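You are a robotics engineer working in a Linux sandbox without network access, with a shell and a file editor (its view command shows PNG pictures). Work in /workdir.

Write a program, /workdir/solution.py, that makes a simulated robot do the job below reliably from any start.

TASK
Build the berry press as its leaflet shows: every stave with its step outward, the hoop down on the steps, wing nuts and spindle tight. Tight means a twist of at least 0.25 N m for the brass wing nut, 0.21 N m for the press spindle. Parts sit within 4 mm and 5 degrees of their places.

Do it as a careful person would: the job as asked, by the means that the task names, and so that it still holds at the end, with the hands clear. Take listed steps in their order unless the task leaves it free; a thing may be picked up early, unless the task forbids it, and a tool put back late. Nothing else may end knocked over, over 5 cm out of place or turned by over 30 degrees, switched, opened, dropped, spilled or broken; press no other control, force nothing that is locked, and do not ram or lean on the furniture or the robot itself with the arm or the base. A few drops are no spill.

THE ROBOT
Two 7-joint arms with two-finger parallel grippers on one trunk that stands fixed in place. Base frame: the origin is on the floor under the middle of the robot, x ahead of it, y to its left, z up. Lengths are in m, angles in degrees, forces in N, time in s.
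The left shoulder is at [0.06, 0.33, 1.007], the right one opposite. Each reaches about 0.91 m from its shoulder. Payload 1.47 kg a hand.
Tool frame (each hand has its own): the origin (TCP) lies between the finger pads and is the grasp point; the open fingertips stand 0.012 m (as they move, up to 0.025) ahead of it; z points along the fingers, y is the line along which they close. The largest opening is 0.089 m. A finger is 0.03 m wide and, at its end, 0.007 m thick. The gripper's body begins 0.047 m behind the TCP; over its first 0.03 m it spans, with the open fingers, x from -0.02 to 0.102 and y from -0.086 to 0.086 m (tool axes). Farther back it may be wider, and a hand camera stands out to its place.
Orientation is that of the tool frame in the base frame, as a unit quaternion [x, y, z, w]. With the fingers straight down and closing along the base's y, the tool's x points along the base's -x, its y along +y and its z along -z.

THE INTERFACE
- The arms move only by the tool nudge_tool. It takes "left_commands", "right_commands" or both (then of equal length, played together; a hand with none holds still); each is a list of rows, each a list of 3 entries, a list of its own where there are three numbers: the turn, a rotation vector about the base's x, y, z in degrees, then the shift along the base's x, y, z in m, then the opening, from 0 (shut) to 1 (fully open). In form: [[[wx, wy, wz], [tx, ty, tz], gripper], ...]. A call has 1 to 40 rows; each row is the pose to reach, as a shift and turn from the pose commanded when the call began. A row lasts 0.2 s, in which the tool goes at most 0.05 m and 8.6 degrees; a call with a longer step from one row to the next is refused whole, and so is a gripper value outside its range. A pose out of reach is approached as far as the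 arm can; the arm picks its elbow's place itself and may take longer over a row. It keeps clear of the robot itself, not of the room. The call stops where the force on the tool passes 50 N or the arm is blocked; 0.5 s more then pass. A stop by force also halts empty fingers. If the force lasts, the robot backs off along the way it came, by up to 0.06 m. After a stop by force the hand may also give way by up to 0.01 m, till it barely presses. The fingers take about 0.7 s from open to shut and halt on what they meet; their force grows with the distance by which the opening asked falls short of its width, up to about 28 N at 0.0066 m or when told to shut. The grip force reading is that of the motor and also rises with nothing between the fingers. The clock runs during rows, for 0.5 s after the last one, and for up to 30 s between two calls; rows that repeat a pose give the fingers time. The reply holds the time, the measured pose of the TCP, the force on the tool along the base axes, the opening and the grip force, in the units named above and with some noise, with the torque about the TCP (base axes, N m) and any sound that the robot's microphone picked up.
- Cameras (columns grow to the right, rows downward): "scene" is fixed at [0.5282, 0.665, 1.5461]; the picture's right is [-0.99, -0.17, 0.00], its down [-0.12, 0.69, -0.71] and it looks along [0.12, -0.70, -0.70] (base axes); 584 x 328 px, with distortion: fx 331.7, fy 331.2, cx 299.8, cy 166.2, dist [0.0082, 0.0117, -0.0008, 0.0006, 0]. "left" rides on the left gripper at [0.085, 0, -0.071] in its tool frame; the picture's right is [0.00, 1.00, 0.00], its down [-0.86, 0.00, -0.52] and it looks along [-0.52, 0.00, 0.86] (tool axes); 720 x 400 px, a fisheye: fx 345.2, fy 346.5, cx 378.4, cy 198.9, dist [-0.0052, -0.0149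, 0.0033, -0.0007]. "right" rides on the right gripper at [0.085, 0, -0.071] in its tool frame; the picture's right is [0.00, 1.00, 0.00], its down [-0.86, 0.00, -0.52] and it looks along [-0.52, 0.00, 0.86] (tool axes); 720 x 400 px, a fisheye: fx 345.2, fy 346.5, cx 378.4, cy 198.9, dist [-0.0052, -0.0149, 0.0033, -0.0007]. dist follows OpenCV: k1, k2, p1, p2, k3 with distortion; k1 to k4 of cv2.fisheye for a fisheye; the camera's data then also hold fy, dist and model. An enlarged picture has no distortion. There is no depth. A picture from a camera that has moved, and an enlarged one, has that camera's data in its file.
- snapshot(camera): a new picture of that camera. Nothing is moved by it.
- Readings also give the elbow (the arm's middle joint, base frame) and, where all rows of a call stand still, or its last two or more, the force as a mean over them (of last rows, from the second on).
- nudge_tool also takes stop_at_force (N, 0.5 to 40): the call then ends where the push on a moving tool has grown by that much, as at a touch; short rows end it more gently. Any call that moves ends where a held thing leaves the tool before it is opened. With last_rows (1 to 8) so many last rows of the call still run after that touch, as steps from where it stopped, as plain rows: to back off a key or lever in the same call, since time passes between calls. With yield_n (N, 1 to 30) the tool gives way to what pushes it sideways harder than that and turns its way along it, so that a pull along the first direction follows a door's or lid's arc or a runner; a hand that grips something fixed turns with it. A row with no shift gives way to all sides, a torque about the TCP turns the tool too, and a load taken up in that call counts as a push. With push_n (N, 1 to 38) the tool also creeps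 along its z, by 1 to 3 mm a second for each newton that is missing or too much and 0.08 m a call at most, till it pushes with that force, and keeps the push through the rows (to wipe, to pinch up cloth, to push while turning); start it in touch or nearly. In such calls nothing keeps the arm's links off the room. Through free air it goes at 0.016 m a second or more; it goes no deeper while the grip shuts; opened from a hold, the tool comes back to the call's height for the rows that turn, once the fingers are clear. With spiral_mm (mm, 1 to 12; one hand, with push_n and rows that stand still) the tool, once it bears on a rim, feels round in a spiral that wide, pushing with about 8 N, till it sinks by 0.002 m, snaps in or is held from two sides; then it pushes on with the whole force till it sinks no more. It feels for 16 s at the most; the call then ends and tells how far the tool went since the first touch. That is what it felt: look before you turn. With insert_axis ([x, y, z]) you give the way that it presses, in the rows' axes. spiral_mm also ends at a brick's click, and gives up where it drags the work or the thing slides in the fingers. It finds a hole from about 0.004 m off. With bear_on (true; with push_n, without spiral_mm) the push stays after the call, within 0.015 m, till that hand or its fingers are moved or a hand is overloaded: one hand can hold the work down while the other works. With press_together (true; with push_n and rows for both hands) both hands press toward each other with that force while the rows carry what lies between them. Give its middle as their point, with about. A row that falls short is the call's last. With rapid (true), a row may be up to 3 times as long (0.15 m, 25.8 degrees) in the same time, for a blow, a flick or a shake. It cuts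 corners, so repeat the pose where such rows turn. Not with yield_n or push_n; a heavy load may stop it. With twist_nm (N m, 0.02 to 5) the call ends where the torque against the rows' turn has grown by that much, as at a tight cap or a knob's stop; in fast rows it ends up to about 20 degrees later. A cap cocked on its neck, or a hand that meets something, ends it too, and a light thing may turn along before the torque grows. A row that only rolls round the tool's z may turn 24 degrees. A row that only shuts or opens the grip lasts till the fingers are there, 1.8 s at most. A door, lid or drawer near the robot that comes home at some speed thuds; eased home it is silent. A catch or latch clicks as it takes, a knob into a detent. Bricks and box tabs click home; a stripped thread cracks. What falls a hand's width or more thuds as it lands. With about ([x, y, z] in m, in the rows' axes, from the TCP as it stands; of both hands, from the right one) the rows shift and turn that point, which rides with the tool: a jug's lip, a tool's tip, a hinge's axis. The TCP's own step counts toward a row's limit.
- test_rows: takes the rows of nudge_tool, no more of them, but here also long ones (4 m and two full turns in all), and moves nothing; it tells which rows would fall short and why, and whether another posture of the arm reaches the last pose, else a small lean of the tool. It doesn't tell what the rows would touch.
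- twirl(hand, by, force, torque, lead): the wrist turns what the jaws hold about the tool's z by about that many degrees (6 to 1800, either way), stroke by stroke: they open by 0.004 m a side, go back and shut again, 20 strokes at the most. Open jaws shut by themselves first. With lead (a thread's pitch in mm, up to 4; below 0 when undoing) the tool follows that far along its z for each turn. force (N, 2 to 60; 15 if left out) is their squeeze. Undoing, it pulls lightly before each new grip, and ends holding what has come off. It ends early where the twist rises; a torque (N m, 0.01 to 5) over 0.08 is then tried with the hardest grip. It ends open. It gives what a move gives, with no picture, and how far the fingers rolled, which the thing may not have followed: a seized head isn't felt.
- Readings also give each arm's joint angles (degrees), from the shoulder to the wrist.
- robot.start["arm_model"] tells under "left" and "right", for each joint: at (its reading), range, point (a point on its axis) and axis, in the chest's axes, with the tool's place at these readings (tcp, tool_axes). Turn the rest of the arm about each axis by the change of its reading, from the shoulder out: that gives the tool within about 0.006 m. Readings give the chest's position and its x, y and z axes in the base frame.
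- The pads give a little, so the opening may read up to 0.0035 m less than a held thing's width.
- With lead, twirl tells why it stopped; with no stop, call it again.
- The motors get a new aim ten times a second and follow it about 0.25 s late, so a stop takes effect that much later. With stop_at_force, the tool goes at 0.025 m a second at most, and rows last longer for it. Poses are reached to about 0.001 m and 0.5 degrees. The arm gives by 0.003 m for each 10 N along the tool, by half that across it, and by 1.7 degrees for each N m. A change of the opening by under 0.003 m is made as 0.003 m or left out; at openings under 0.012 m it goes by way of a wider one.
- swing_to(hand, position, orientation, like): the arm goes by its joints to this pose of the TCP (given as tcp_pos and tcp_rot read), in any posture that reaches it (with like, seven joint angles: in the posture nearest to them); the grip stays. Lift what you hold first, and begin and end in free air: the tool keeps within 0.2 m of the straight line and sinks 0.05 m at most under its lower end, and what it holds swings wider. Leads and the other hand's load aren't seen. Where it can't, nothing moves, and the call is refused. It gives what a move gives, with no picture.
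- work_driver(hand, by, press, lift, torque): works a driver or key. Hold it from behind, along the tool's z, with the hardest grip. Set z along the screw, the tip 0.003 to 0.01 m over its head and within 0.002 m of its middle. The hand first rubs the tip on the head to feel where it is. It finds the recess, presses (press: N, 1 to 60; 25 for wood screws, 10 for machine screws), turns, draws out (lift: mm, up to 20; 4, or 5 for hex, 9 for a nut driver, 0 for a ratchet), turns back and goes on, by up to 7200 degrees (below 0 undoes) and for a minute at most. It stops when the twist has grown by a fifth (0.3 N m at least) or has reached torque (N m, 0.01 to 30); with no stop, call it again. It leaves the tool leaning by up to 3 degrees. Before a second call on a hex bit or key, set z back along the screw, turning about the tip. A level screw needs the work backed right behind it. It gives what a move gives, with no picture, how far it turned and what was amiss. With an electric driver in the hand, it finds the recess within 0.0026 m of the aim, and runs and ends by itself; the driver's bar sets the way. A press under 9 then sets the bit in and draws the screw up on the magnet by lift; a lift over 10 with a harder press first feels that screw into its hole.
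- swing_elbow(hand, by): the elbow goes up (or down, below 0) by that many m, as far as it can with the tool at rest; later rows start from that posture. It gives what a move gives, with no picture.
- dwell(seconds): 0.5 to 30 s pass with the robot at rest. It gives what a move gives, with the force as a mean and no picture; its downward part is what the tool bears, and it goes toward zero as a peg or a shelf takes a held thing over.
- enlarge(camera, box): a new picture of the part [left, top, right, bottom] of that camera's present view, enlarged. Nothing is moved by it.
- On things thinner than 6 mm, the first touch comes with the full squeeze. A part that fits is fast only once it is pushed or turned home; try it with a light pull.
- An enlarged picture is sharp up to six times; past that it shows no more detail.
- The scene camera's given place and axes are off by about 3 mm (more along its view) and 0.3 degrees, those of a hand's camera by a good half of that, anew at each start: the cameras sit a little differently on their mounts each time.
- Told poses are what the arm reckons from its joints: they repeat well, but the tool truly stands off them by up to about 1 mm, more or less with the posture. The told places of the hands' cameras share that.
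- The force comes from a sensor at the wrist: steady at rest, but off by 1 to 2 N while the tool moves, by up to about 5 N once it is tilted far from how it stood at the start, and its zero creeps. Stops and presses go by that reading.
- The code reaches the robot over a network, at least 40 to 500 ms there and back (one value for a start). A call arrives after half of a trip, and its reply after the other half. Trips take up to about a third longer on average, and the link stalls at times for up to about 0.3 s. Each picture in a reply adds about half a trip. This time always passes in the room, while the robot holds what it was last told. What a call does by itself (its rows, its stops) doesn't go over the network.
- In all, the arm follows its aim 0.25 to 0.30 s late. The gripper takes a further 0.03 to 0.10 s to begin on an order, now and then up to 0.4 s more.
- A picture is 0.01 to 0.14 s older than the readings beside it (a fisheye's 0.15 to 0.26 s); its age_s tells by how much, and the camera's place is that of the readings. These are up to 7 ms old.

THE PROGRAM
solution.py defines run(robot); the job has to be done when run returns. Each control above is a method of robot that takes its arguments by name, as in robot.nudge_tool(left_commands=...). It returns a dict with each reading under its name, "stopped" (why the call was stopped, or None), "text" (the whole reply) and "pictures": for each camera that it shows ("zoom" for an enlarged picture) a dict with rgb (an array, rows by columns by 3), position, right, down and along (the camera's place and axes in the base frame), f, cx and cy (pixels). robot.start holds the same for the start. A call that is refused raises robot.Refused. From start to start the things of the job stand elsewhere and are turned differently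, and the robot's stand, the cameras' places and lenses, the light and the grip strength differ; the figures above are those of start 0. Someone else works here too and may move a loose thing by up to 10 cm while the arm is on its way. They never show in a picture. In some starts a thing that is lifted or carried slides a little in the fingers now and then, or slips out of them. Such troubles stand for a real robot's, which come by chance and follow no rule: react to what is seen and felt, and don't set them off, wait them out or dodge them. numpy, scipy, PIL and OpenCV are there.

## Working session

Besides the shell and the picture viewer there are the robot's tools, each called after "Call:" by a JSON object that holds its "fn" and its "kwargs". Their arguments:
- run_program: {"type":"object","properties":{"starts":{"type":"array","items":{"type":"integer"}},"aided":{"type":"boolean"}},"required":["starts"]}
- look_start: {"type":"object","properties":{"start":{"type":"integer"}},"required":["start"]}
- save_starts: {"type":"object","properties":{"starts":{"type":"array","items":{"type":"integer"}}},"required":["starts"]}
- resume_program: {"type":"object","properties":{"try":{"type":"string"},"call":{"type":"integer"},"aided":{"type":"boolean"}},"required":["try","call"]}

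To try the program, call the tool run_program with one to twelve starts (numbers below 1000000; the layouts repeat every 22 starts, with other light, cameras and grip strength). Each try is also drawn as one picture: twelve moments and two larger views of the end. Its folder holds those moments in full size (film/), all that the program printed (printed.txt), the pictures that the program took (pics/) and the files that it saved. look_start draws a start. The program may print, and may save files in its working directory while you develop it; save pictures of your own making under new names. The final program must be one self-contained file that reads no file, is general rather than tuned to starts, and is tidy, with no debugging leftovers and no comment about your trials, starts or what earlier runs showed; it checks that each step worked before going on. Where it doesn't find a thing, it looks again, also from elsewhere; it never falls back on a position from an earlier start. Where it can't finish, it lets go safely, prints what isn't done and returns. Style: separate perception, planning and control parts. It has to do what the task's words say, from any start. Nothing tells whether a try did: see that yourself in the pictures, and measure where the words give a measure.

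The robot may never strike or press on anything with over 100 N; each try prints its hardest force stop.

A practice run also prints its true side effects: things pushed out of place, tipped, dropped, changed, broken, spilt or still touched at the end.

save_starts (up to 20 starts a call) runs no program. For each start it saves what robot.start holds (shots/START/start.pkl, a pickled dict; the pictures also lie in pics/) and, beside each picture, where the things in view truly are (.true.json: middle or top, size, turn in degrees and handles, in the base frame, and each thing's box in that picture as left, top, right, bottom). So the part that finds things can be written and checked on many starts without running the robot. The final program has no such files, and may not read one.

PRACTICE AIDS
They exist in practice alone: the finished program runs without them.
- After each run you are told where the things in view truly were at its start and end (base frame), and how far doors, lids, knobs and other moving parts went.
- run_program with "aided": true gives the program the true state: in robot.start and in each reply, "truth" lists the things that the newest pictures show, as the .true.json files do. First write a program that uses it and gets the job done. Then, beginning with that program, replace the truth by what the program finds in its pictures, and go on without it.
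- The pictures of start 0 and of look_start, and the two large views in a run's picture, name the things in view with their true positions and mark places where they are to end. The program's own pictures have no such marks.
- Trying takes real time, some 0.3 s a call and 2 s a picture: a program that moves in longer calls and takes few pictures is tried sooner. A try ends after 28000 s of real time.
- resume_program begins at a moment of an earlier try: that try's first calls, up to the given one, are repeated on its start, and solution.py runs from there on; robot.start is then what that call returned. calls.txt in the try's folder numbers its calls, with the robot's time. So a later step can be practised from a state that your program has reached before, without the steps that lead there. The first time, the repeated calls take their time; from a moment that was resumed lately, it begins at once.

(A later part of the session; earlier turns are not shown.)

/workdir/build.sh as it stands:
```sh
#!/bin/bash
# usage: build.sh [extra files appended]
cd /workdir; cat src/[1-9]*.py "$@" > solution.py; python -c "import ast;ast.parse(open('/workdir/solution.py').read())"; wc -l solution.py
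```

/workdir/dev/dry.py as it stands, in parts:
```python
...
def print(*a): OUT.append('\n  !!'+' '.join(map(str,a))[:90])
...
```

```bash
cd /workdir && export OMP_NUM_THREADS=1 && (timeout 500 python dev/drops.py nut:0,1,3 4 4 9 > tmp/dr_a.txt 2>&1 &  timeout 500 python dev/drops.py stave:1,3 4 12 16 19 > tmp/dr_b.txt 2>&1; wait); cut -c1-230 tmp/dr_a.txt tmp/dr_b.txt
```

```text
L4 30s pan(603, 65, -59) rod670 pan:R3.4/15>15/r20,20 @0 sta:L4.2/8>8/r5,5 sta:L4.9/0>0/r5,3 pla:R4.1/15>15/r20,3 win:R4.3/7>7/r20,5 spi:R6.2/26>60/r12,5/w13
ok L4 wing nut r0 s0 (0.71 -0.21) 4s win:R7.4/15>15/r3,5
ok L4 wing nut r0 s1 (0.70 -0.19) 3s win:R5.4/8>7/r3,5
ok L4 wing nut r0 s2 (0.79 -0.09) 1s win:R4.2/23>22/r20,5
ok L4 wing nut r0 s3 (0.68 -0.09) 21s F-win:R11.1/23>23/r3,20/w4 @0 win:R4.9/15>15/r3,5
ok L4 wing nut r1 s10 (0.78 -0.33) 60s push[-157    0] F-win:R11.8/0>67/r12,12/w44 @25
ok L4 wing nut r1 s11 (0.78 -0.08) 38s push[-53 -93] F-win:R12.8/0>67/r12,8/w44 @25
ok L4 wing nut r1 s12 (0.84 -0.35) 27s push[-157    0] F-win:R10.8/0>67/r20,12/w44 @25
ok L4 wing nut r1 s13 (0.77 -0.13) 29s push[-65 -17] push[ 18 -32] F-win:R12.3/0>67/r12,8/w44 @25
ok L4 wing nut r3 s30 (0.62 -0.31) 37s F-win:R9.8/23>15/r5,20/w45 @90 F-win:R12.4/0>67/r12,8/w44 @25
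ok L4 wing nut r3 s31 (0.58 -0.31) 67s F-spi:R1.7/5>12/r12,20/w13 @86 push[  9 -36] F-win:R6.9/1>38/r8,12/w45 @90 F-win:R13.2/0>67/r2,20/w44 @25
ok L4 wing nut r3 s32 (0.62 -0.36) 32s F-win:R7.1/1>38/r5,20/w45 @90 F-win:R11.1/0>67/r12,12/w44 @25
ok L4 wing nut r3 s33 (0.77 -0.33) 35s F-win:R6.9/1>38/r8,12/w45 @90 F-win:R10.9/0>67/r20,12/w44 @25
L9 44s pan(646, -45, -62) rod664 pan:R1.6/0>0/r20,20 @0 sta:L4.3/8>7/r5,5 sta:R5.1/22>22/r5,8 sta:R5.4/0>0/r5,3 win:R5.3/15>15/r5,5 F-spi:R12.7/45>45/r5,20/w25 @86 spi:R5.8/18>67/r20,8/w13
ok L9 wing nut r0 s0 (0.70 -0.21) 3s 
ok L9 wing nut r0 s1 (0.71 -0.28) 2s 
L12 31s pan(603, 41, -55) rod668 pan:R4.9/30>30/r20,20 @0 sta:L4.2/8>8/r5,5 sta:R5.4/0>0/r5,3 win:R4.0/7>7/r5,5 spi:R5.9/26>60/r20,5/w13
ok L12 stave r1 s10 (0.66 -0.16) 6s F-sta:R19.6/15>75/r3,3/w25 @0
ok L12 stave r1 s11 (0.59 0.39) 23s F-sta:L11.9/8>8/r5,3/w25 @90 F-sta:L21.0/15>75/r2,3/w25 @0
ok L12 stave r1 s12 (0.68 0.25) 7s F-sta:L11.8/8>83/r3,20/w25 @0
ok L12 stave r1 s13 (0.60 0.40) 12s F-sta:L13.0/8>83/r3,3/w25 swing @0
ok L12 stave r3 s30 (0.65 -0.09) 22s F-sta:R6.0/8>8/r12,20 @90 sta:R21.3/60>30/r1,1 swing
ok L12 stave r3 s31 (0.69 0.24) 3s F-sta:L5.8/45>45/r8,20 @0
ok L12 stave r3 s32 (0.71 -0.18) 3s F-sta:R15.1/8>83/r3,2 @0 sta:R4.2/0>0/r20,3
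ok L12 stave r3 s33 (0.68 -0.18) 4s F-sta:R7.2/45>45/r5,12 @0
L16 48s pan(602, -75, -45) rod644 pan:R2.2/15>15/r20,20 @0 sta:L4.8/7>7/r5,5 sta:L4.7/15>15/r20,3 sta:R5.2/8>7/r5,3 win:R6.4/30>30/r20,5 F-win:R7.4/15>15/r8,12/w44 @0 spi:R5.8/11>75/r20,8/w13
FAIL L16 stave r1 s10 (0.66 -0.25) 129s F-pla:R0.8/8>8/r20,20 @0   !!Setback: there is no way to take the stave.
ok L16 stave r1 s11 (0.67 0.26) 4s F-sta:L11.6/60>30/r5,20/w25 @0
ok L16 stave r1 s12 (0.60 0.27) 17s push[152 -40] F-sta:L21.5/8>97/r5,3/w25 @0
ok L16 stave r1 s13 (0.72 -0.16) 4s F-sta:R17.0/15>75/r1,20/w25 @0 sta:R4.1/8>7/r20,3
ok L16 stave r3 s30 (0.69 -0.19) 3s F-sta:R6.0/23>68/r5,20 @0
ok L16 stave r3 s31 (0.55 0.06) 21s F-sta:L2.8/8>8/r8,20 @90 F-sta:L6.2/7>83/r20,8 @0
ok L16 stave r3 s32 (0.55 -0.19) 24s F-sta:R11.8/0>0/r3,8 @90 F-sta:R5.5/23>68/r20,20 @0
ok L16 stave r3 s33 (0.70 -0.19) 14s F-sta:R3.1/8>8/r5,20 @90 sta:R9.6/30>60/r20,2
L19 30s pan(603, -53, -50) rod642 pan:R3.4/15>15/r20,8 @0 sta:L4.1/8>8/r5,5 sta:R5.2/7>8/r5,3 pla:R5.3/22>22/r20,3 win:R4.6/15>15/r12,5 spi:R6.4/12>75/r20,8/w13
ok L19 stave r1 s10 (0.55 0.34) 4s F-sta:L21.0/0>90/r2,1/w25 @0
ok L19 stave r1 s11 (0.72 -0.12) 21s F-sta:R6.5/0>0/r5,20/w25 @90 F-sta:R9.9/0>90/r12,20/w25 @0
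ok L19 stave r1 s12 (0.64 0.15) 2s F-sta:L19.2/0>90/r3,20/w25 @0
ok L19 stave r1 s13 (0.71 -0.26) 8s F-sta:R10.1/8>83/r8,20/w25 @0
ok L19 stave r3 s30 (0.51 -0.23) 3s F-sta:R9.6/30>60/r2,12 @0
ok L19 stave r3 s31 (0.68 0.05) 19s F-sta:L6.1/0>0/r5,12 @90 F-sta:L5.3/23>68/r12,20 @0
ok L19 stave r3 s32 (0.57 0.08) 3s F-sta:L26.3/30>60/r1,1 @0
ok L19 stave r3 s33 (0.52 -0.39) 2s F-sta:R7.5/30>60/r3,20 @0
```

```bash
cd /workdir && ./build.sh && rm -rf tmp/src_045 && cp -r src tmp/src_045 && cp solution.py tmp/solution_045.py && tail -12 solution.py
```

```text
2422 solution.py
        return self.inspect(hand, seat, part) and tight and sits(part, bench.pan.pose @ seat.pose)


def run(robot):
    assembly = Assembly(robot)
    try:
        assembly.build()
        print("The berry press is built.")
    except (Setback, Impasse) as reason:
        print(f"Stopped, because {reason}. Not done: {', '.join(seat.name for seat in assembly.seats)}.")
    finally:
        assembly.withdraw()
```

Call:
{"fn": "run_program", "kwargs": {"starts": [440,441,442,443,448,456,452,453,454]}}

```text
start 440: the program ran to its end; ended at 1469 s after 603 calls; force stops 0; side effects: none; picture: runs/045_start440/film.png
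truly, at the start (base frame, m): berry press pan middle [0.757, -0.015, 0.825], turned -93.0 degrees; oak stave middle [0.563, 0.325, 0.8], turned 1.0 degrees; oak stave middle [0.563, 0.277, 0.8], turned 1.0 degrees; oak stave middle [0.564, 0.229, 0.8], turned 1.0 degrees; oak stave middle [0.619, 0.326, 0.8], turned 1.0 degrees; oak stave middle [0.619, 0.278, 0.8], turned 1.0 degrees; oak stave middle [0.62, 0.23, 0.8], turned 1.0 degrees; oak stave middle [0.536, -0.177, 0.8], turned -180.0 degrees; oak stave middle [0.536, -0.225, 0.8], turned -180.0 degrees; oak stave middle [0.536, -0.273, 0.8], turned -180.0 degrees; oak stave middle [0.592, -0.177, 0.8], turned -180.0 degrees; oak stave middle [0.592, -0.225, 0.8], turned -180.0 degrees; oak stave middle [0.592, -0.273, 0.8], turned -180.0 degrees; steel hoop middle [0.772, 0.246, 0.748], turned -24.0 degrees; round pressing plate middle [0.739, -0.238, 0.766], turned -9.0 degrees; oak cross beam middle [0.566, 0.034, 0.754], turned -73.0 degrees
truly, at the end (base frame, m): berry press pan middle [0.6, -0.049, 0.825], turned -59.0 degrees; oak stave middle [0.675, -0.026, 0.808], turned -74.0 degrees; oak stave middle [0.559, 0.004, 0.808], turned 46.0 degrees; oak stave middle [0.625, 0.023, 0.808], turned -14.0 degrees; oak stave middle [0.541, -0.027, 0.808], turned 76.0 degrees; oak stave middle [0.589, 0.022, 0.808], turned 16.0 degrees; oak stave middle [0.656, 0.005, 0.808], turned -44.0 degrees; oak stave middle [0.675, -0.061, 0.808], turned -104.0 degrees; oak stave middle [0.627, -0.111, 0.808], turned -164.0 degrees; oak stave middle [0.56, -0.094, 0.808], turned 136.0 degrees; oak stave middle [0.542, -0.063, 0.808], turned 106.0 degrees; oak stave middle [0.658, -0.093, 0.808], turned -134.0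 degrees; oak stave middle [0.591, -0.111, 0.808], turned 166.0 degrees; steel hoop middle [0.607, -0.045, 0.847], turned -50.0 degrees; round pressing plate middle [0.609, -0.044, 0.782], turned 47.0 degrees; oak cross beam middle [0.608, -0.045, 0.884], turned -59.0 degrees
Setback: the spindle needs another grasp.
The berry press is built.

start 441: the program ran to its end; ended at 1468 s after 575 calls; force stops 0; side effects: none; picture: runs/045_start441/film.png
truly, at the start (base frame, m): berry press pan middle [0.768, -0.016, 0.825], turned -91.0 degrees; oak stave middle [0.575, 0.337, 0.8], turned 0.0 degrees; oak stave middle [0.575, 0.289, 0.8], turned 0.0 degrees; oak stave middle [0.575, 0.241, 0.8], turned 0.0 degrees; oak stave middle [0.631, 0.337, 0.8], turned 0.0 degrees; oak stave middle [0.631, 0.289, 0.8], turned 0.0 degrees; oak stave middle [0.631, 0.241, 0.8], turned 0.0 degrees; oak stave middle [0.543, -0.179, 0.8], turned -179.0 degrees; oak stave middle [0.544, -0.227, 0.8], turned -179.0 degrees; oak stave middle [0.544, -0.275, 0.8], turned -179.0 degrees; oak stave middle [0.599, -0.178, 0.8], turned -179.0 degrees; oak stave middle [0.6, -0.226, 0.8], turned -179.0 degrees; oak stave middle [0.6, -0.274, 0.8], turned -179.0 degrees; steel hoop middle [0.777, 0.239, 0.748], turned -109.0 degrees; round pressing plate middle [0.725, -0.229, 0.766], turned 177.0 degrees; oak cross beam middle [0.591, 0.036, 0.754], turned -81.0 degrees
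truly, at the end (base frame, m): berry press pan middle [0.596, -0.048, 0.825], turned -58.0 degrees; oak stave middle [0.671, -0.023, 0.808], turned -73.0 degrees; oak stave middle [0.554, 0.004, 0.808], turned 47.0 degrees; oak stave middle [0.621, 0.024, 0.808], turned -13.0 degrees; oak stave middle [0.537, -0.028, 0.808], turned 77.0 degrees; oak stave middle [0.585, 0.023, 0.808], turned 17.0 degrees; oak stave middle [0.652, 0.007, 0.808], turned -43.0 degrees; oak stave middle [0.672, -0.059, 0.808], turned -103.0 degrees; oak stave middle [0.625, -0.11, 0.808], turned -163.0 degrees; oak stave middle [0.557, -0.094, 0.808], turned 137.0 degrees; oak stave middle [0.538, -0.063, 0.808], turned 107.0 degrees; oak stave middle [0.655, -0.091, 0.808], turned -133.0 degrees; oak stave middle [0.589, -0.111, 0.808], turned 167.0 degrees; steel hoop middle [0.605, -0.043, 0.847], turned -153.0 degrees; round pressing plate middle [0.604, -0.044, 0.782], turned -141.0 degrees; oak cross beam middle [0.605, -0.044, 0.884], turned -58.0 degrees
The berry press is built.

start 442: the program ran to its end; ended at 1305 s after 550 calls; force stops 0; side effects: none; picture: runs/045_start442/film.png
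truly, at the start (base frame, m): berry press pan middle [0.736, 0.065, 0.825], turned -89.0 degrees; oak stave middle [0.591, 0.374, 0.8], turned -11.0 degrees; oak stave middle [0.581, 0.327, 0.8], turned -11.0 degrees; oak stave middle [0.572, 0.28, 0.8], turned -11.0 degrees; oak stave middle [0.646, 0.363, 0.8], turned -11.0 degrees; oak stave middle [0.636, 0.316, 0.8], turned -11.0 degrees; oak stave middle [0.627, 0.269, 0.8], turned -11.0 degrees; oak stave middle [0.562, -0.137, 0.8], turned -180.0 degrees; oak stave middle [0.562, -0.185, 0.8], turned -180.0 degrees; oak stave middle [0.562, -0.233, 0.8], turned -180.0 degrees; oak stave middle [0.618, -0.137, 0.8], turned -180.0 degrees; oak stave middle [0.618, -0.185, 0.8], turned -180.0 degrees; oak stave middle [0.618, -0.233, 0.8], turned -180.0 degrees; steel hoop middle [0.784, 0.323, 0.748], turned 77.0 degrees; round pressing plate middle [0.768, -0.144, 0.766], turned -93.0 degrees; oak cross beam middle [0.557, 0.086, 0.754], turned -76.0 degrees
truly, at the end (base frame, m): berry press pan middle [0.594, 0.036, 0.825], turned -59.0 degrees; oak stave middle [0.669, 0.061, 0.808], turned -74.0 degrees; oak stave middle [0.552, 0.089, 0.808], turned 46.0 degrees; oak stave middle [0.619, 0.109, 0.808], turned -14.0 degrees; oak stave middle [0.535, 0.058, 0.808], turned 76.0 degrees; oak stave middle [0.583, 0.108, 0.808], turned 16.0 degrees; oak stave middle [0.65, 0.092, 0.808], turned -44.0 degrees; oak stave middle [0.669, 0.025, 0.808], turned -104.0 degrees; oak stave middle [0.621, -0.025, 0.808], turned -164.0 degrees; oak stave middle [0.554, -0.008, 0.808], turned 136.0 degrees; oak stave middle [0.536, 0.022, 0.808], turned 106.0 degrees; oak stave middle [0.652, -0.006, 0.808],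 turned -134.0 degrees; oak stave middle [0.585, -0.026, 0.808], turned 166.0 degrees; steel hoop middle [0.602, 0.041, 0.847], turned 72.0 degrees; round pressing plate middle [0.602, 0.042, 0.782], turned -33.0 degrees; oak cross beam middle [0.603, 0.041, 0.884], turned -59.0 degrees
The berry press is built.

start 443: the program ran to its end; ended at 1544 s after 581 calls; force stops 0; side effects: none; picture: runs/045_start443/film.png
truly, at the start (base frame, m): berry press pan middle [0.765, 0.054, 0.825], turned -94.0 degrees; oak stave middle [0.58, 0.371, 0.8], turned 11.0 degrees; oak stave middle [0.589, 0.324, 0.8], turned 11.0 degrees; oak stave middle [0.598, 0.277, 0.8], turned 11.0 degrees; oak stave middle [0.636, 0.381, 0.8], turned 11.0 degrees; oak stave middle [0.644, 0.334, 0.8], turned 11.0 degrees; oak stave middle [0.653, 0.287, 0.8], turned 11.0 degrees; oak stave middle [0.564, -0.124, 0.8], turned -176.0 degrees; oak stave middle [0.567, -0.172, 0.8], turned -176.0 degrees; oak stave middle [0.571, -0.219, 0.8], turned -176.0 degrees; oak stave middle [0.62, -0.12, 0.8], turned -176.0 degrees; oak stave middle [0.623, -0.168, 0.8], turned -176.0 degrees; oak stave middle [0.626, -0.216, 0.8], turned -176.0 degrees; steel hoop middle [0.784, 0.314, 0.748], turned -87.0 degrees; round pressing plate middle [0.833, -0.173, 0.766], turned 88.0 degrees; oak cross beam middle [0.547, 0.092, 0.754], turned -81.0 degrees
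truly, at the end (base frame, m): berry press pan middle [0.596, 0.011, 0.825], turned -59.0 degrees; oak stave middle [0.554, 0.064, 0.808], turned 46.0 degrees; oak stave middle [0.585, 0.082, 0.808], turned 16.0 degrees; oak stave middle [0.652, 0.065, 0.808], turned -44.0 degrees; oak stave middle [0.67, 0.034, 0.808], turned -74.0 degrees; oak stave middle [0.537, 0.032, 0.808], turned 76.0 degrees; oak stave middle [0.621, 0.082, 0.808], turned -14.0 degrees; oak stave middle [0.671, -0.002, 0.808], turned -104.0 degrees; oak stave middle [0.623, -0.051, 0.808], turned -165.0 degrees; oak stave middle [0.556, -0.034, 0.808], turned 136.0 degrees; oak stave middle [0.537, -0.004, 0.808], turned 106.0 degrees; oak stave middle [0.654, -0.033, 0.808], turned -134.0 degrees; oak stave middle [0.587, -0.051, 0.808], turned 166.0 degrees; steel hoop middle [0.604, 0.017, 0.847], turned -150.0 degrees; round pressing plate middle [0.604, 0.016, 0.782], turned 65.0 degrees; oak cross beam middle [0.604, 0.015, 0.884], turned -59.0 degrees
Setback: the fingers did not get round the plate.
The berry press is built.

start 448: the program ran to its end; ended at 1337 s after 582 calls; force stops 0; side effects: none; picture: runs/045_start448/film.png
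truly, at the start (base frame, m): berry press pan middle [0.737, 0.1, 0.825], turned -97.0 degrees; oak stave middle [0.55, 0.377, 0.8], turned 5.0 degrees; oak stave middle [0.554, 0.329, 0.8], turned 5.0 degrees; oak stave middle [0.558, 0.281, 0.8], turned 5.0 degrees; oak stave middle [0.606, 0.382, 0.8], turned 5.0 degrees; oak stave middle [0.61, 0.334, 0.8], turned 5.0 degrees; oak stave middle [0.614, 0.286, 0.8], turned 5.0 degrees; oak stave middle [0.545, -0.077, 0.8], turned 178.0 degrees; oak stave middle [0.543, -0.125, 0.8], turned 178.0 degrees; oak stave middle [0.541, -0.173, 0.8], turned 178.0 degrees; oak stave middle [0.6, -0.079, 0.8], turned 178.0 degrees; oak stave middle [0.599, -0.127, 0.8], turned 178.0 degrees; oak stave middle [0.597, -0.175, 0.8], turned 178.0 degrees; steel hoop middle [0.754, 0.349, 0.748], turned 166.0 degrees; round pressing plate middle [0.721, -0.141, 0.766], turned 20.0 degrees; oak cross beam middle [0.557, 0.091, 0.754], turned -79.0 degrees
truly, at the end (base frame, m): berry press pan middle [0.604, 0.049, 0.825], turned -59.0 degrees; oak stave middle [0.679, 0.073, 0.808], turned -75.0 degrees; oak stave middle [0.562, 0.102, 0.808], turned 46.0 degrees; oak stave middle [0.629, 0.121, 0.808], turned -14.0 degrees; oak stave middle [0.545, 0.071, 0.808], turned 76.0 degrees; oak stave middle [0.594, 0.121, 0.808], turned 16.0 degrees; oak stave middle [0.661, 0.104, 0.808], turned -44.0 degrees; oak stave middle [0.679, 0.037, 0.808], turned -104.0 degrees; oak stave middle [0.631, -0.013, 0.808], turned -164.0 degrees; oak stave middle [0.564, 0.004, 0.808], turned 136.0 degrees; oak stave middle [0.546, 0.035, 0.808], turned 106.0 degrees; oak stave middle [0.662, 0.006, 0.808], turned -134.0 degrees;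 oak stave middle [0.595, -0.013, 0.808], turned 166.0 degrees; steel hoop middle [0.611, 0.054, 0.847], turned 159.0 degrees; round pressing plate middle [0.613, 0.054, 0.782], turned 46.0 degrees; oak cross beam middle [0.613, 0.054, 0.884], turned -59.0 degrees
Setback: the wing nut slipped out of the fingers.
The berry press is built.

start 456: the program ran to its end; ended at 1477 s after 595 calls; force stops 0; side effects: none; picture: runs/045_start456/film.png
truly, at the start (base frame, m): berry press pan middle [0.752, -0.051, 0.825], turned 8.0 degrees; oak stave middle [0.562, 0.239, 0.8], turned -5.0 degrees; oak stave middle [0.558, 0.192, 0.8], turned -5.0 degrees; oak stave middle [0.553, 0.144, 0.8], turned -5.0 degrees; oak stave middle [0.618, 0.234, 0.8], turned -5.0 degrees; oak stave middle [0.614, 0.186, 0.8], turned -5.0 degrees; oak stave middle [0.609, 0.139, 0.8], turned -5.0 degrees; oak stave middle [0.558, -0.226, 0.8], turned -174.0 degrees; oak stave middle [0.563, -0.274, 0.8], turned -174.0 degrees; oak stave middle [0.569, -0.321, 0.8], turned -174.0 degrees; oak stave middle [0.613, -0.22, 0.8], turned -174.0 degrees; oak stave middle [0.619, -0.268, 0.8], turned -174.0 degrees; oak stave middle [0.624, -0.315, 0.8], turned -174.0 degrees; steel hoop middle [0.838, 0.233, 0.748], turned 173.0 degrees; round pressing plate middle [0.751, -0.266, 0.766], turned -84.0 degrees; oak cross beam middle [0.544, -0.047, 0.754], turned -91.0 degrees
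truly, at the end (base frame, m): berry press pan middle [0.588, -0.082, 0.825], turned -48.0 degrees; oak stave middle [0.664, -0.079, 0.808], turned -93.0 degrees; oak stave middle [0.537, -0.038, 0.808], turned 57.0 degrees; oak stave middle [0.599, -0.007, 0.808], turned -3.0 degrees; oak stave middle [0.657, -0.044, 0.808], turned -63.0 degrees; oak stave middle [0.563, -0.014, 0.808], turned 27.0 degrees; oak stave middle [0.633, -0.018, 0.808], turned -33.0 degrees; oak stave middle [0.533, -0.107, 0.808], turned 117.0 degrees; oak stave middle [0.626, -0.137, 0.808], turned -153.0 degrees; oak stave middle [0.557, -0.134, 0.808], turned 147.0 degrees; oak stave middle [0.526, -0.072, 0.808], turned 87.0 degrees; oak stave middle [0.653, -0.113, 0.808], turned -123.0 degrees; oak stave middle [0.591, -0.145, 0.808], turned 177.0 degrees; steel hoop middle [0.595, -0.075, 0.847], turned 161.0 degrees; round pressing plate middle [0.595, -0.076, 0.782], turned -68.0 degrees; oak cross beam middle [0.596, -0.076, 0.884], turned -48.0 degrees
The berry press is built.

start 452: the program ran to its end; ended at 1282 s after 554 calls; force stops 0; side effects: none; picture: runs/045_start452/film.png
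truly, at the start (base frame, m): berry press pan middle [0.754, 0.064, 0.825], turned -91.0 degrees; oak stave middle [0.556, 0.331, 0.8], turned 0.0 degrees; oak stave middle [0.556, 0.283, 0.8], turned 0.0 degrees; oak stave middle [0.557, 0.235, 0.8], turned 0.0 degrees; oak stave middle [0.612, 0.331, 0.8], turned 0.0 degrees; oak stave middle [0.612, 0.283, 0.8], turned 0.0 degrees; oak stave middle [0.613, 0.235, 0.8], turned 0.0 degrees; oak stave middle [0.548, -0.124, 0.8], turned -174.0 degrees; oak stave middle [0.553, -0.172, 0.8], turned -174.0 degrees; oak stave middle [0.558, -0.219, 0.8], turned -174.0 degrees; oak stave middle [0.604, -0.118, 0.8], turned -174.0 degrees; oak stave middle [0.609, -0.166, 0.8], turned -174.0 degrees; oak stave middle [0.614, -0.214, 0.8], turned -174.0 degrees; steel hoop middle [0.782, 0.32, 0.748], turned -97.0 degrees; round pressing plate middle [0.787, -0.192, 0.766], turned -39.0 degrees; oak cross beam middle [0.566, 0.067, 0.754], turned -96.0 degrees
truly, at the end (base frame, m): berry press pan middle [0.596, 0.039, 0.825], turned -59.0 degrees; oak stave middle [0.671, 0.062, 0.808], turned -75.0 degrees; oak stave middle [0.555, 0.092, 0.808], turned 46.0 degrees; oak stave middle [0.621, 0.111, 0.808], turned -15.0 degrees; oak stave middle [0.537, 0.061, 0.808], turned 76.0 degrees; oak stave middle [0.586, 0.11, 0.808], turned 16.0 degrees; oak stave middle [0.653, 0.093, 0.808], turned -45.0 degrees; oak stave middle [0.671, 0.026, 0.808], turned -105.0 degrees; oak stave middle [0.587, -0.024, 0.808], turned 165.0 degrees; oak stave middle [0.555, -0.006, 0.808], turned 136.0 degrees; oak stave middle [0.537, 0.025, 0.808], turned 105.0 degrees; oak stave middle [0.623, -0.023, 0.808], turned -165.0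 degrees; oak stave middle [0.653, -0.005, 0.808], turned -135.0 degrees; steel hoop middle [0.605, 0.044, 0.847], turned -153.0 degrees; round pressing plate middle [0.606, 0.043, 0.782], turned -98.0 degrees; oak cross beam middle [0.604, 0.044, 0.884], turned -60.0 degrees
The berry press is built.

start 453: the program ran to its end; ended at 1315 s after 568 calls; force stops 0; side effects: none; picture: runs/045_start453/film.png
truly, at the start (base frame, m): berry press pan middle [0.766, 0.088, 0.825], turned -89.0 degrees; oak stave middle [0.574, 0.384, 0.8], turned -15.0 degrees; oak stave middle [0.561, 0.338, 0.8], turned -15.0 degrees; oak stave middle [0.549, 0.291, 0.8], turned -15.0 degrees; oak stave middle [0.628, 0.369, 0.8], turned -15.0 degrees; oak stave middle [0.615, 0.323, 0.8], turned -15.0 degrees; oak stave middle [0.603, 0.276, 0.8], turned -15.0 degrees; oak stave middle [0.561, -0.114, 0.8], turned -179.0 degrees; oak stave middle [0.561, -0.162, 0.8], turned -179.0 degrees; oak stave middle [0.562, -0.21, 0.8], turned -179.0 degrees; oak stave middle [0.617, -0.113, 0.8], turned -179.0 degrees; oak stave middle [0.617, -0.161, 0.8], turned -179.0 degrees; oak stave middle [0.618, -0.209, 0.8], turned -179.0 degrees; steel hoop middle [0.757, 0.366, 0.748], turned 95.0 degrees; round pressing plate middle [0.751, -0.152, 0.766], turned 12.0 degrees; oak cross beam middle [0.607, 0.083, 0.754], turned -87.0 degrees
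truly, at the end (base frame, m): berry press pan middle [0.592, 0.065, 0.825], turned -58.0 degrees; oak stave middle [0.666, 0.09, 0.808], turned -73.0 degrees; oak stave middle [0.55, 0.117, 0.809], turned 47.0 degrees; oak stave middle [0.616, 0.137, 0.808], turned -13.0 degrees; oak stave middle [0.533, 0.085, 0.809], turned 77.0 degrees; oak stave middle [0.58, 0.137, 0.808], turned 17.0 degrees; oak stave middle [0.648, 0.12, 0.808], turned -43.0 degrees; oak stave middle [0.667, 0.054, 0.809], turned -103.0 degrees; oak stave middle [0.62, 0.003, 0.808], turned -163.0 degrees; oak stave middle [0.553, 0.02, 0.809], turned 137.0 degrees; oak stave middle [0.535, 0.05, 0.809], turned 107.0 degrees; oak stave middle [0.651, 0.023, 0.808], turned -133.0 degrees; oak stave middle [0.584, 0.003, 0.809], turned 167.0 degrees; steel hoop middle [0.603, 0.071, 0.847], turned 87.0 degrees; round pressing plate middle [0.601, 0.07, 0.782], turned 48.0 degrees; oak cross beam middle [0.601, 0.07, 0.884], turned -58.0 degrees
Setback: the spindle needs another grasp.
The berry press is built.

start 454: the program ran to its end; ended at 1271 s after 550 calls; force stops 0; side effects: none; picture: runs/045_start454/film.png
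truly, at the start (base frame, m): berry press pan middle [0.73, 0.0, 0.825], turned -90.0 degrees; oak stave middle [0.571, 0.338, 0.8], turned 0.0 degrees; oak stave middle [0.571, 0.29, 0.8], turned 0.0 degrees; oak stave middle [0.57, 0.242, 0.8], turned 0.0 degrees; oak stave middle [0.627, 0.337, 0.8], turned 0.0 degrees; oak stave middle [0.627, 0.289, 0.8], turned 0.0 degrees; oak stave middle [0.626, 0.242, 0.8], turned 0.0 degrees; oak stave middle [0.586, -0.185, 0.8], turned -172.0 degrees; oak stave middle [0.593, -0.232, 0.8], turned -172.0 degrees; oak stave middle [0.599, -0.28, 0.8], turned -172.0 degrees; oak stave middle [0.642, -0.177, 0.8], turned -172.0 degrees; oak stave middle [0.648, -0.225, 0.8], turned -172.0 degrees; oak stave middle [0.655, -0.272, 0.8], turned -172.0 degrees; steel hoop middle [0.787, 0.247, 0.748], turned -154.0 degrees; round pressing plate middle [0.838, -0.252, 0.766], turned 175.0 degrees; oak cross beam middle [0.567, 0.03, 0.754], turned -86.0 degrees
truly, at the end (base frame, m): berry press pan middle [0.587, 0.036, 0.825], turned -64.0 degrees; oak stave middle [0.53, 0.062, 0.808], turned 71.0 degrees; oak stave middle [0.582, 0.108, 0.808], turned 11.0 degrees; oak stave middle [0.648, 0.086, 0.808], turned -49.0 degrees; oak stave middle [0.664, 0.054, 0.808], turned -79.0 degrees; oak stave middle [0.55, 0.092, 0.808], turned 41.0 degrees; oak stave middle [0.618, 0.106, 0.808], turned -19.0 degrees; oak stave middle [0.662, 0.018, 0.808], turned -109.0 degrees; oak stave middle [0.609, -0.028, 0.808], turned -169.0 degrees; oak stave middle [0.544, -0.006, 0.808], turned 131.0 degrees; oak stave middle [0.528, 0.027, 0.808], turned 102.0 degrees; oak stave middle [0.642, -0.012, 0.808], turned -139.0 degrees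; oak stave middle [0.574, -0.025, 0.808], turned 161.0 degrees; steel hoop middle [0.595, 0.041, 0.847], turned -161.0 degrees; round pressing plate middle [0.595, 0.041, 0.782], turned -100.0 degrees; oak cross beam middle [0.596, 0.04, 0.884], turned -63.0 degrees
The berry press is built.
```

```bash
cd /workdir && cat dev/last.py; ls runs/045_start440 runs/045_start440/film; ls runs/045_start440/pics | tail -4; python -c "
from PIL import Image; print(Image.open('runs/045_start440/film.png').size)"; tail -30 runs/045_start440/calls.txt | cut -c1-200
```

```text
import sys,glob,os,re
from PIL import Image, ImageDraw
runs=sorted(sum((glob.glob(f'runs/{p}*') for p in sys.argv[2:]),[]))
which=int(sys.argv[1]); S=400; C=4
im=Image.new('RGB',(S*C,S*((len(runs)+C-1)//C)))
for k,r in enumerate(runs):
    pics=sorted(glob.glob(r+'/pics/*_zoom.png'),key=lambda p:int(os.path.basename(p).split('_')[0]))
    t=Image.open(pics[which]).convert('RGB').resize((S,S),Image.LANCZOS)
    ImageDraw.Draw(t).text((4,4),os.path.basename(r),fill='yellow')
    im.paste(t,(S*(k%C),S*(k//C)))
im.save('tmp/m.png')
runs/045_start440:
calls.txt
film
film.png
pics
printed.txt
solution.py

runs/045_start440/film:
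00_0s.png
01_66s.png
02_107s.png
03_174s.png
04_244s.png
05_343s.png
06_483s.png
07_667s.png
08_868s.png
09_1079s.png
10_1263s.png
11_1469s.png
658_zoom.json
658_zoom.png
659_zoom.json
659_zoom.png
(1280, 1000)
574 1400.2 s nudge_tool
575 1406.5 s nudge_tool
576 1408.5 s nudge_tool
577 1412.7 s nudge_tool
578 1413.9 s nudge_tool
579 1415.4 s nudge_tool
580 1420.4 s nudge_tool
581 1422.4 s nudge_tool
582 1426.7 s nudge_tool
583 1427.9 s nudge_tool
584 1429.5 s nudge_tool
585 1436.9 s nudge_tool
586 1438.9 s nudge_tool
587 1443.1 s nudge_tool
588 1444.3 s nudge_tool
589 1446.2 s nudge_tool
590 1447.5 s nudge_tool
591 1448.5 s nudge_tool
592 1449.5 s nudge_tool
593 1450.5 s nudge_tool
594 1451.5 s nudge_tool
595 1452.5 s nudge_tool
596 1453.5 s nudge_tool
597 1454.5 s nudge_tool
598 1456.0 s nudge_tool
599 1458.0 s nudge_tool
600 1458.2 s enlarge
601 1458.7 s enlarge
602 1466.9 s nudge_tool
603 1468.9 s nudge_tool
```

View /workdir/runs/045_start448/film.png

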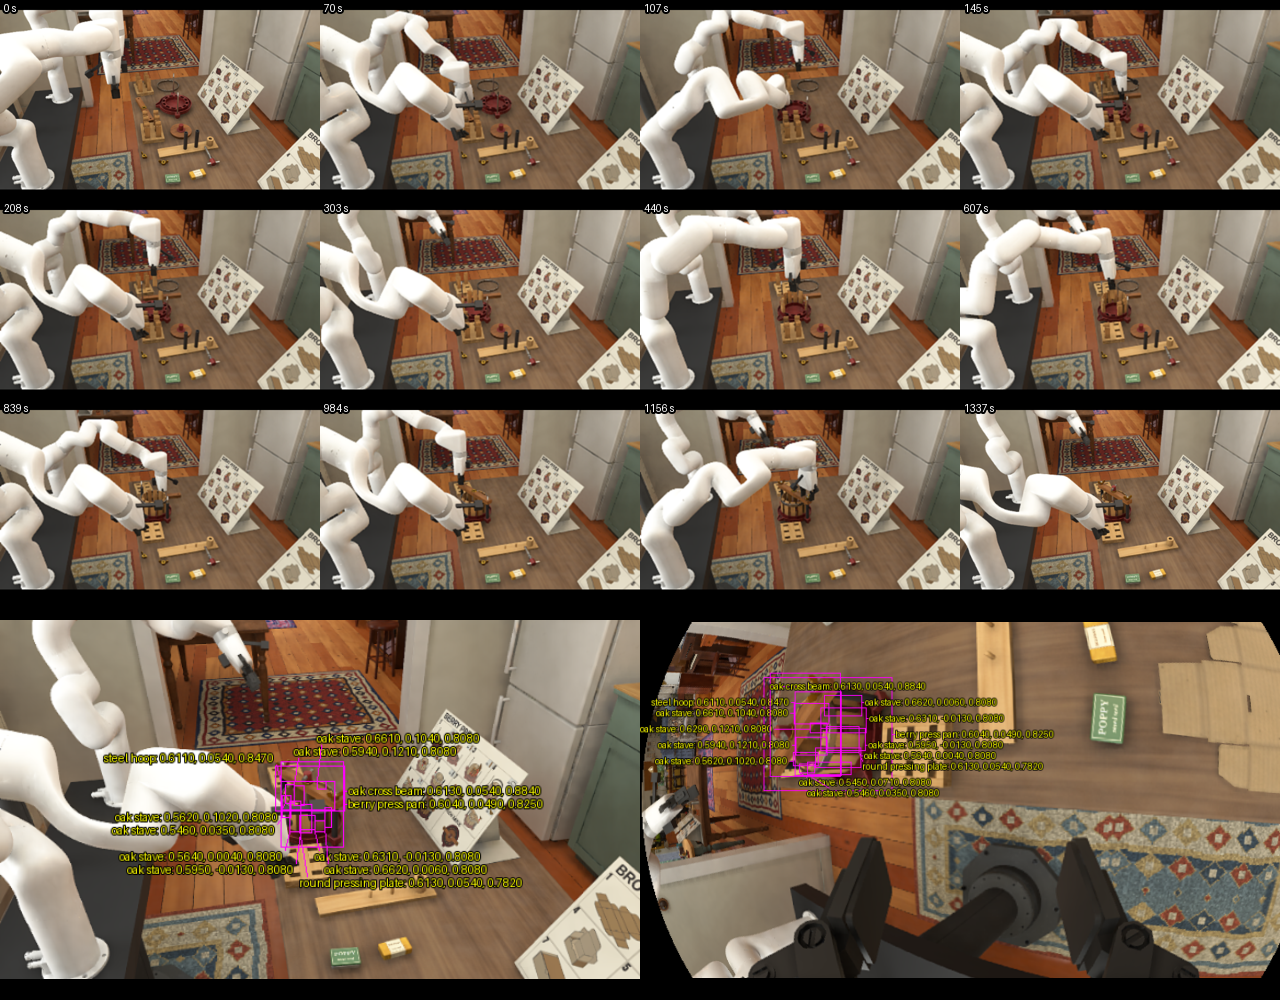

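```bash
cd /workdir && sed -i 's/S=400; C=4/S=480; C=3/' dev/last.py && python dev/last.py -1 045
```

```text
(no output)
```

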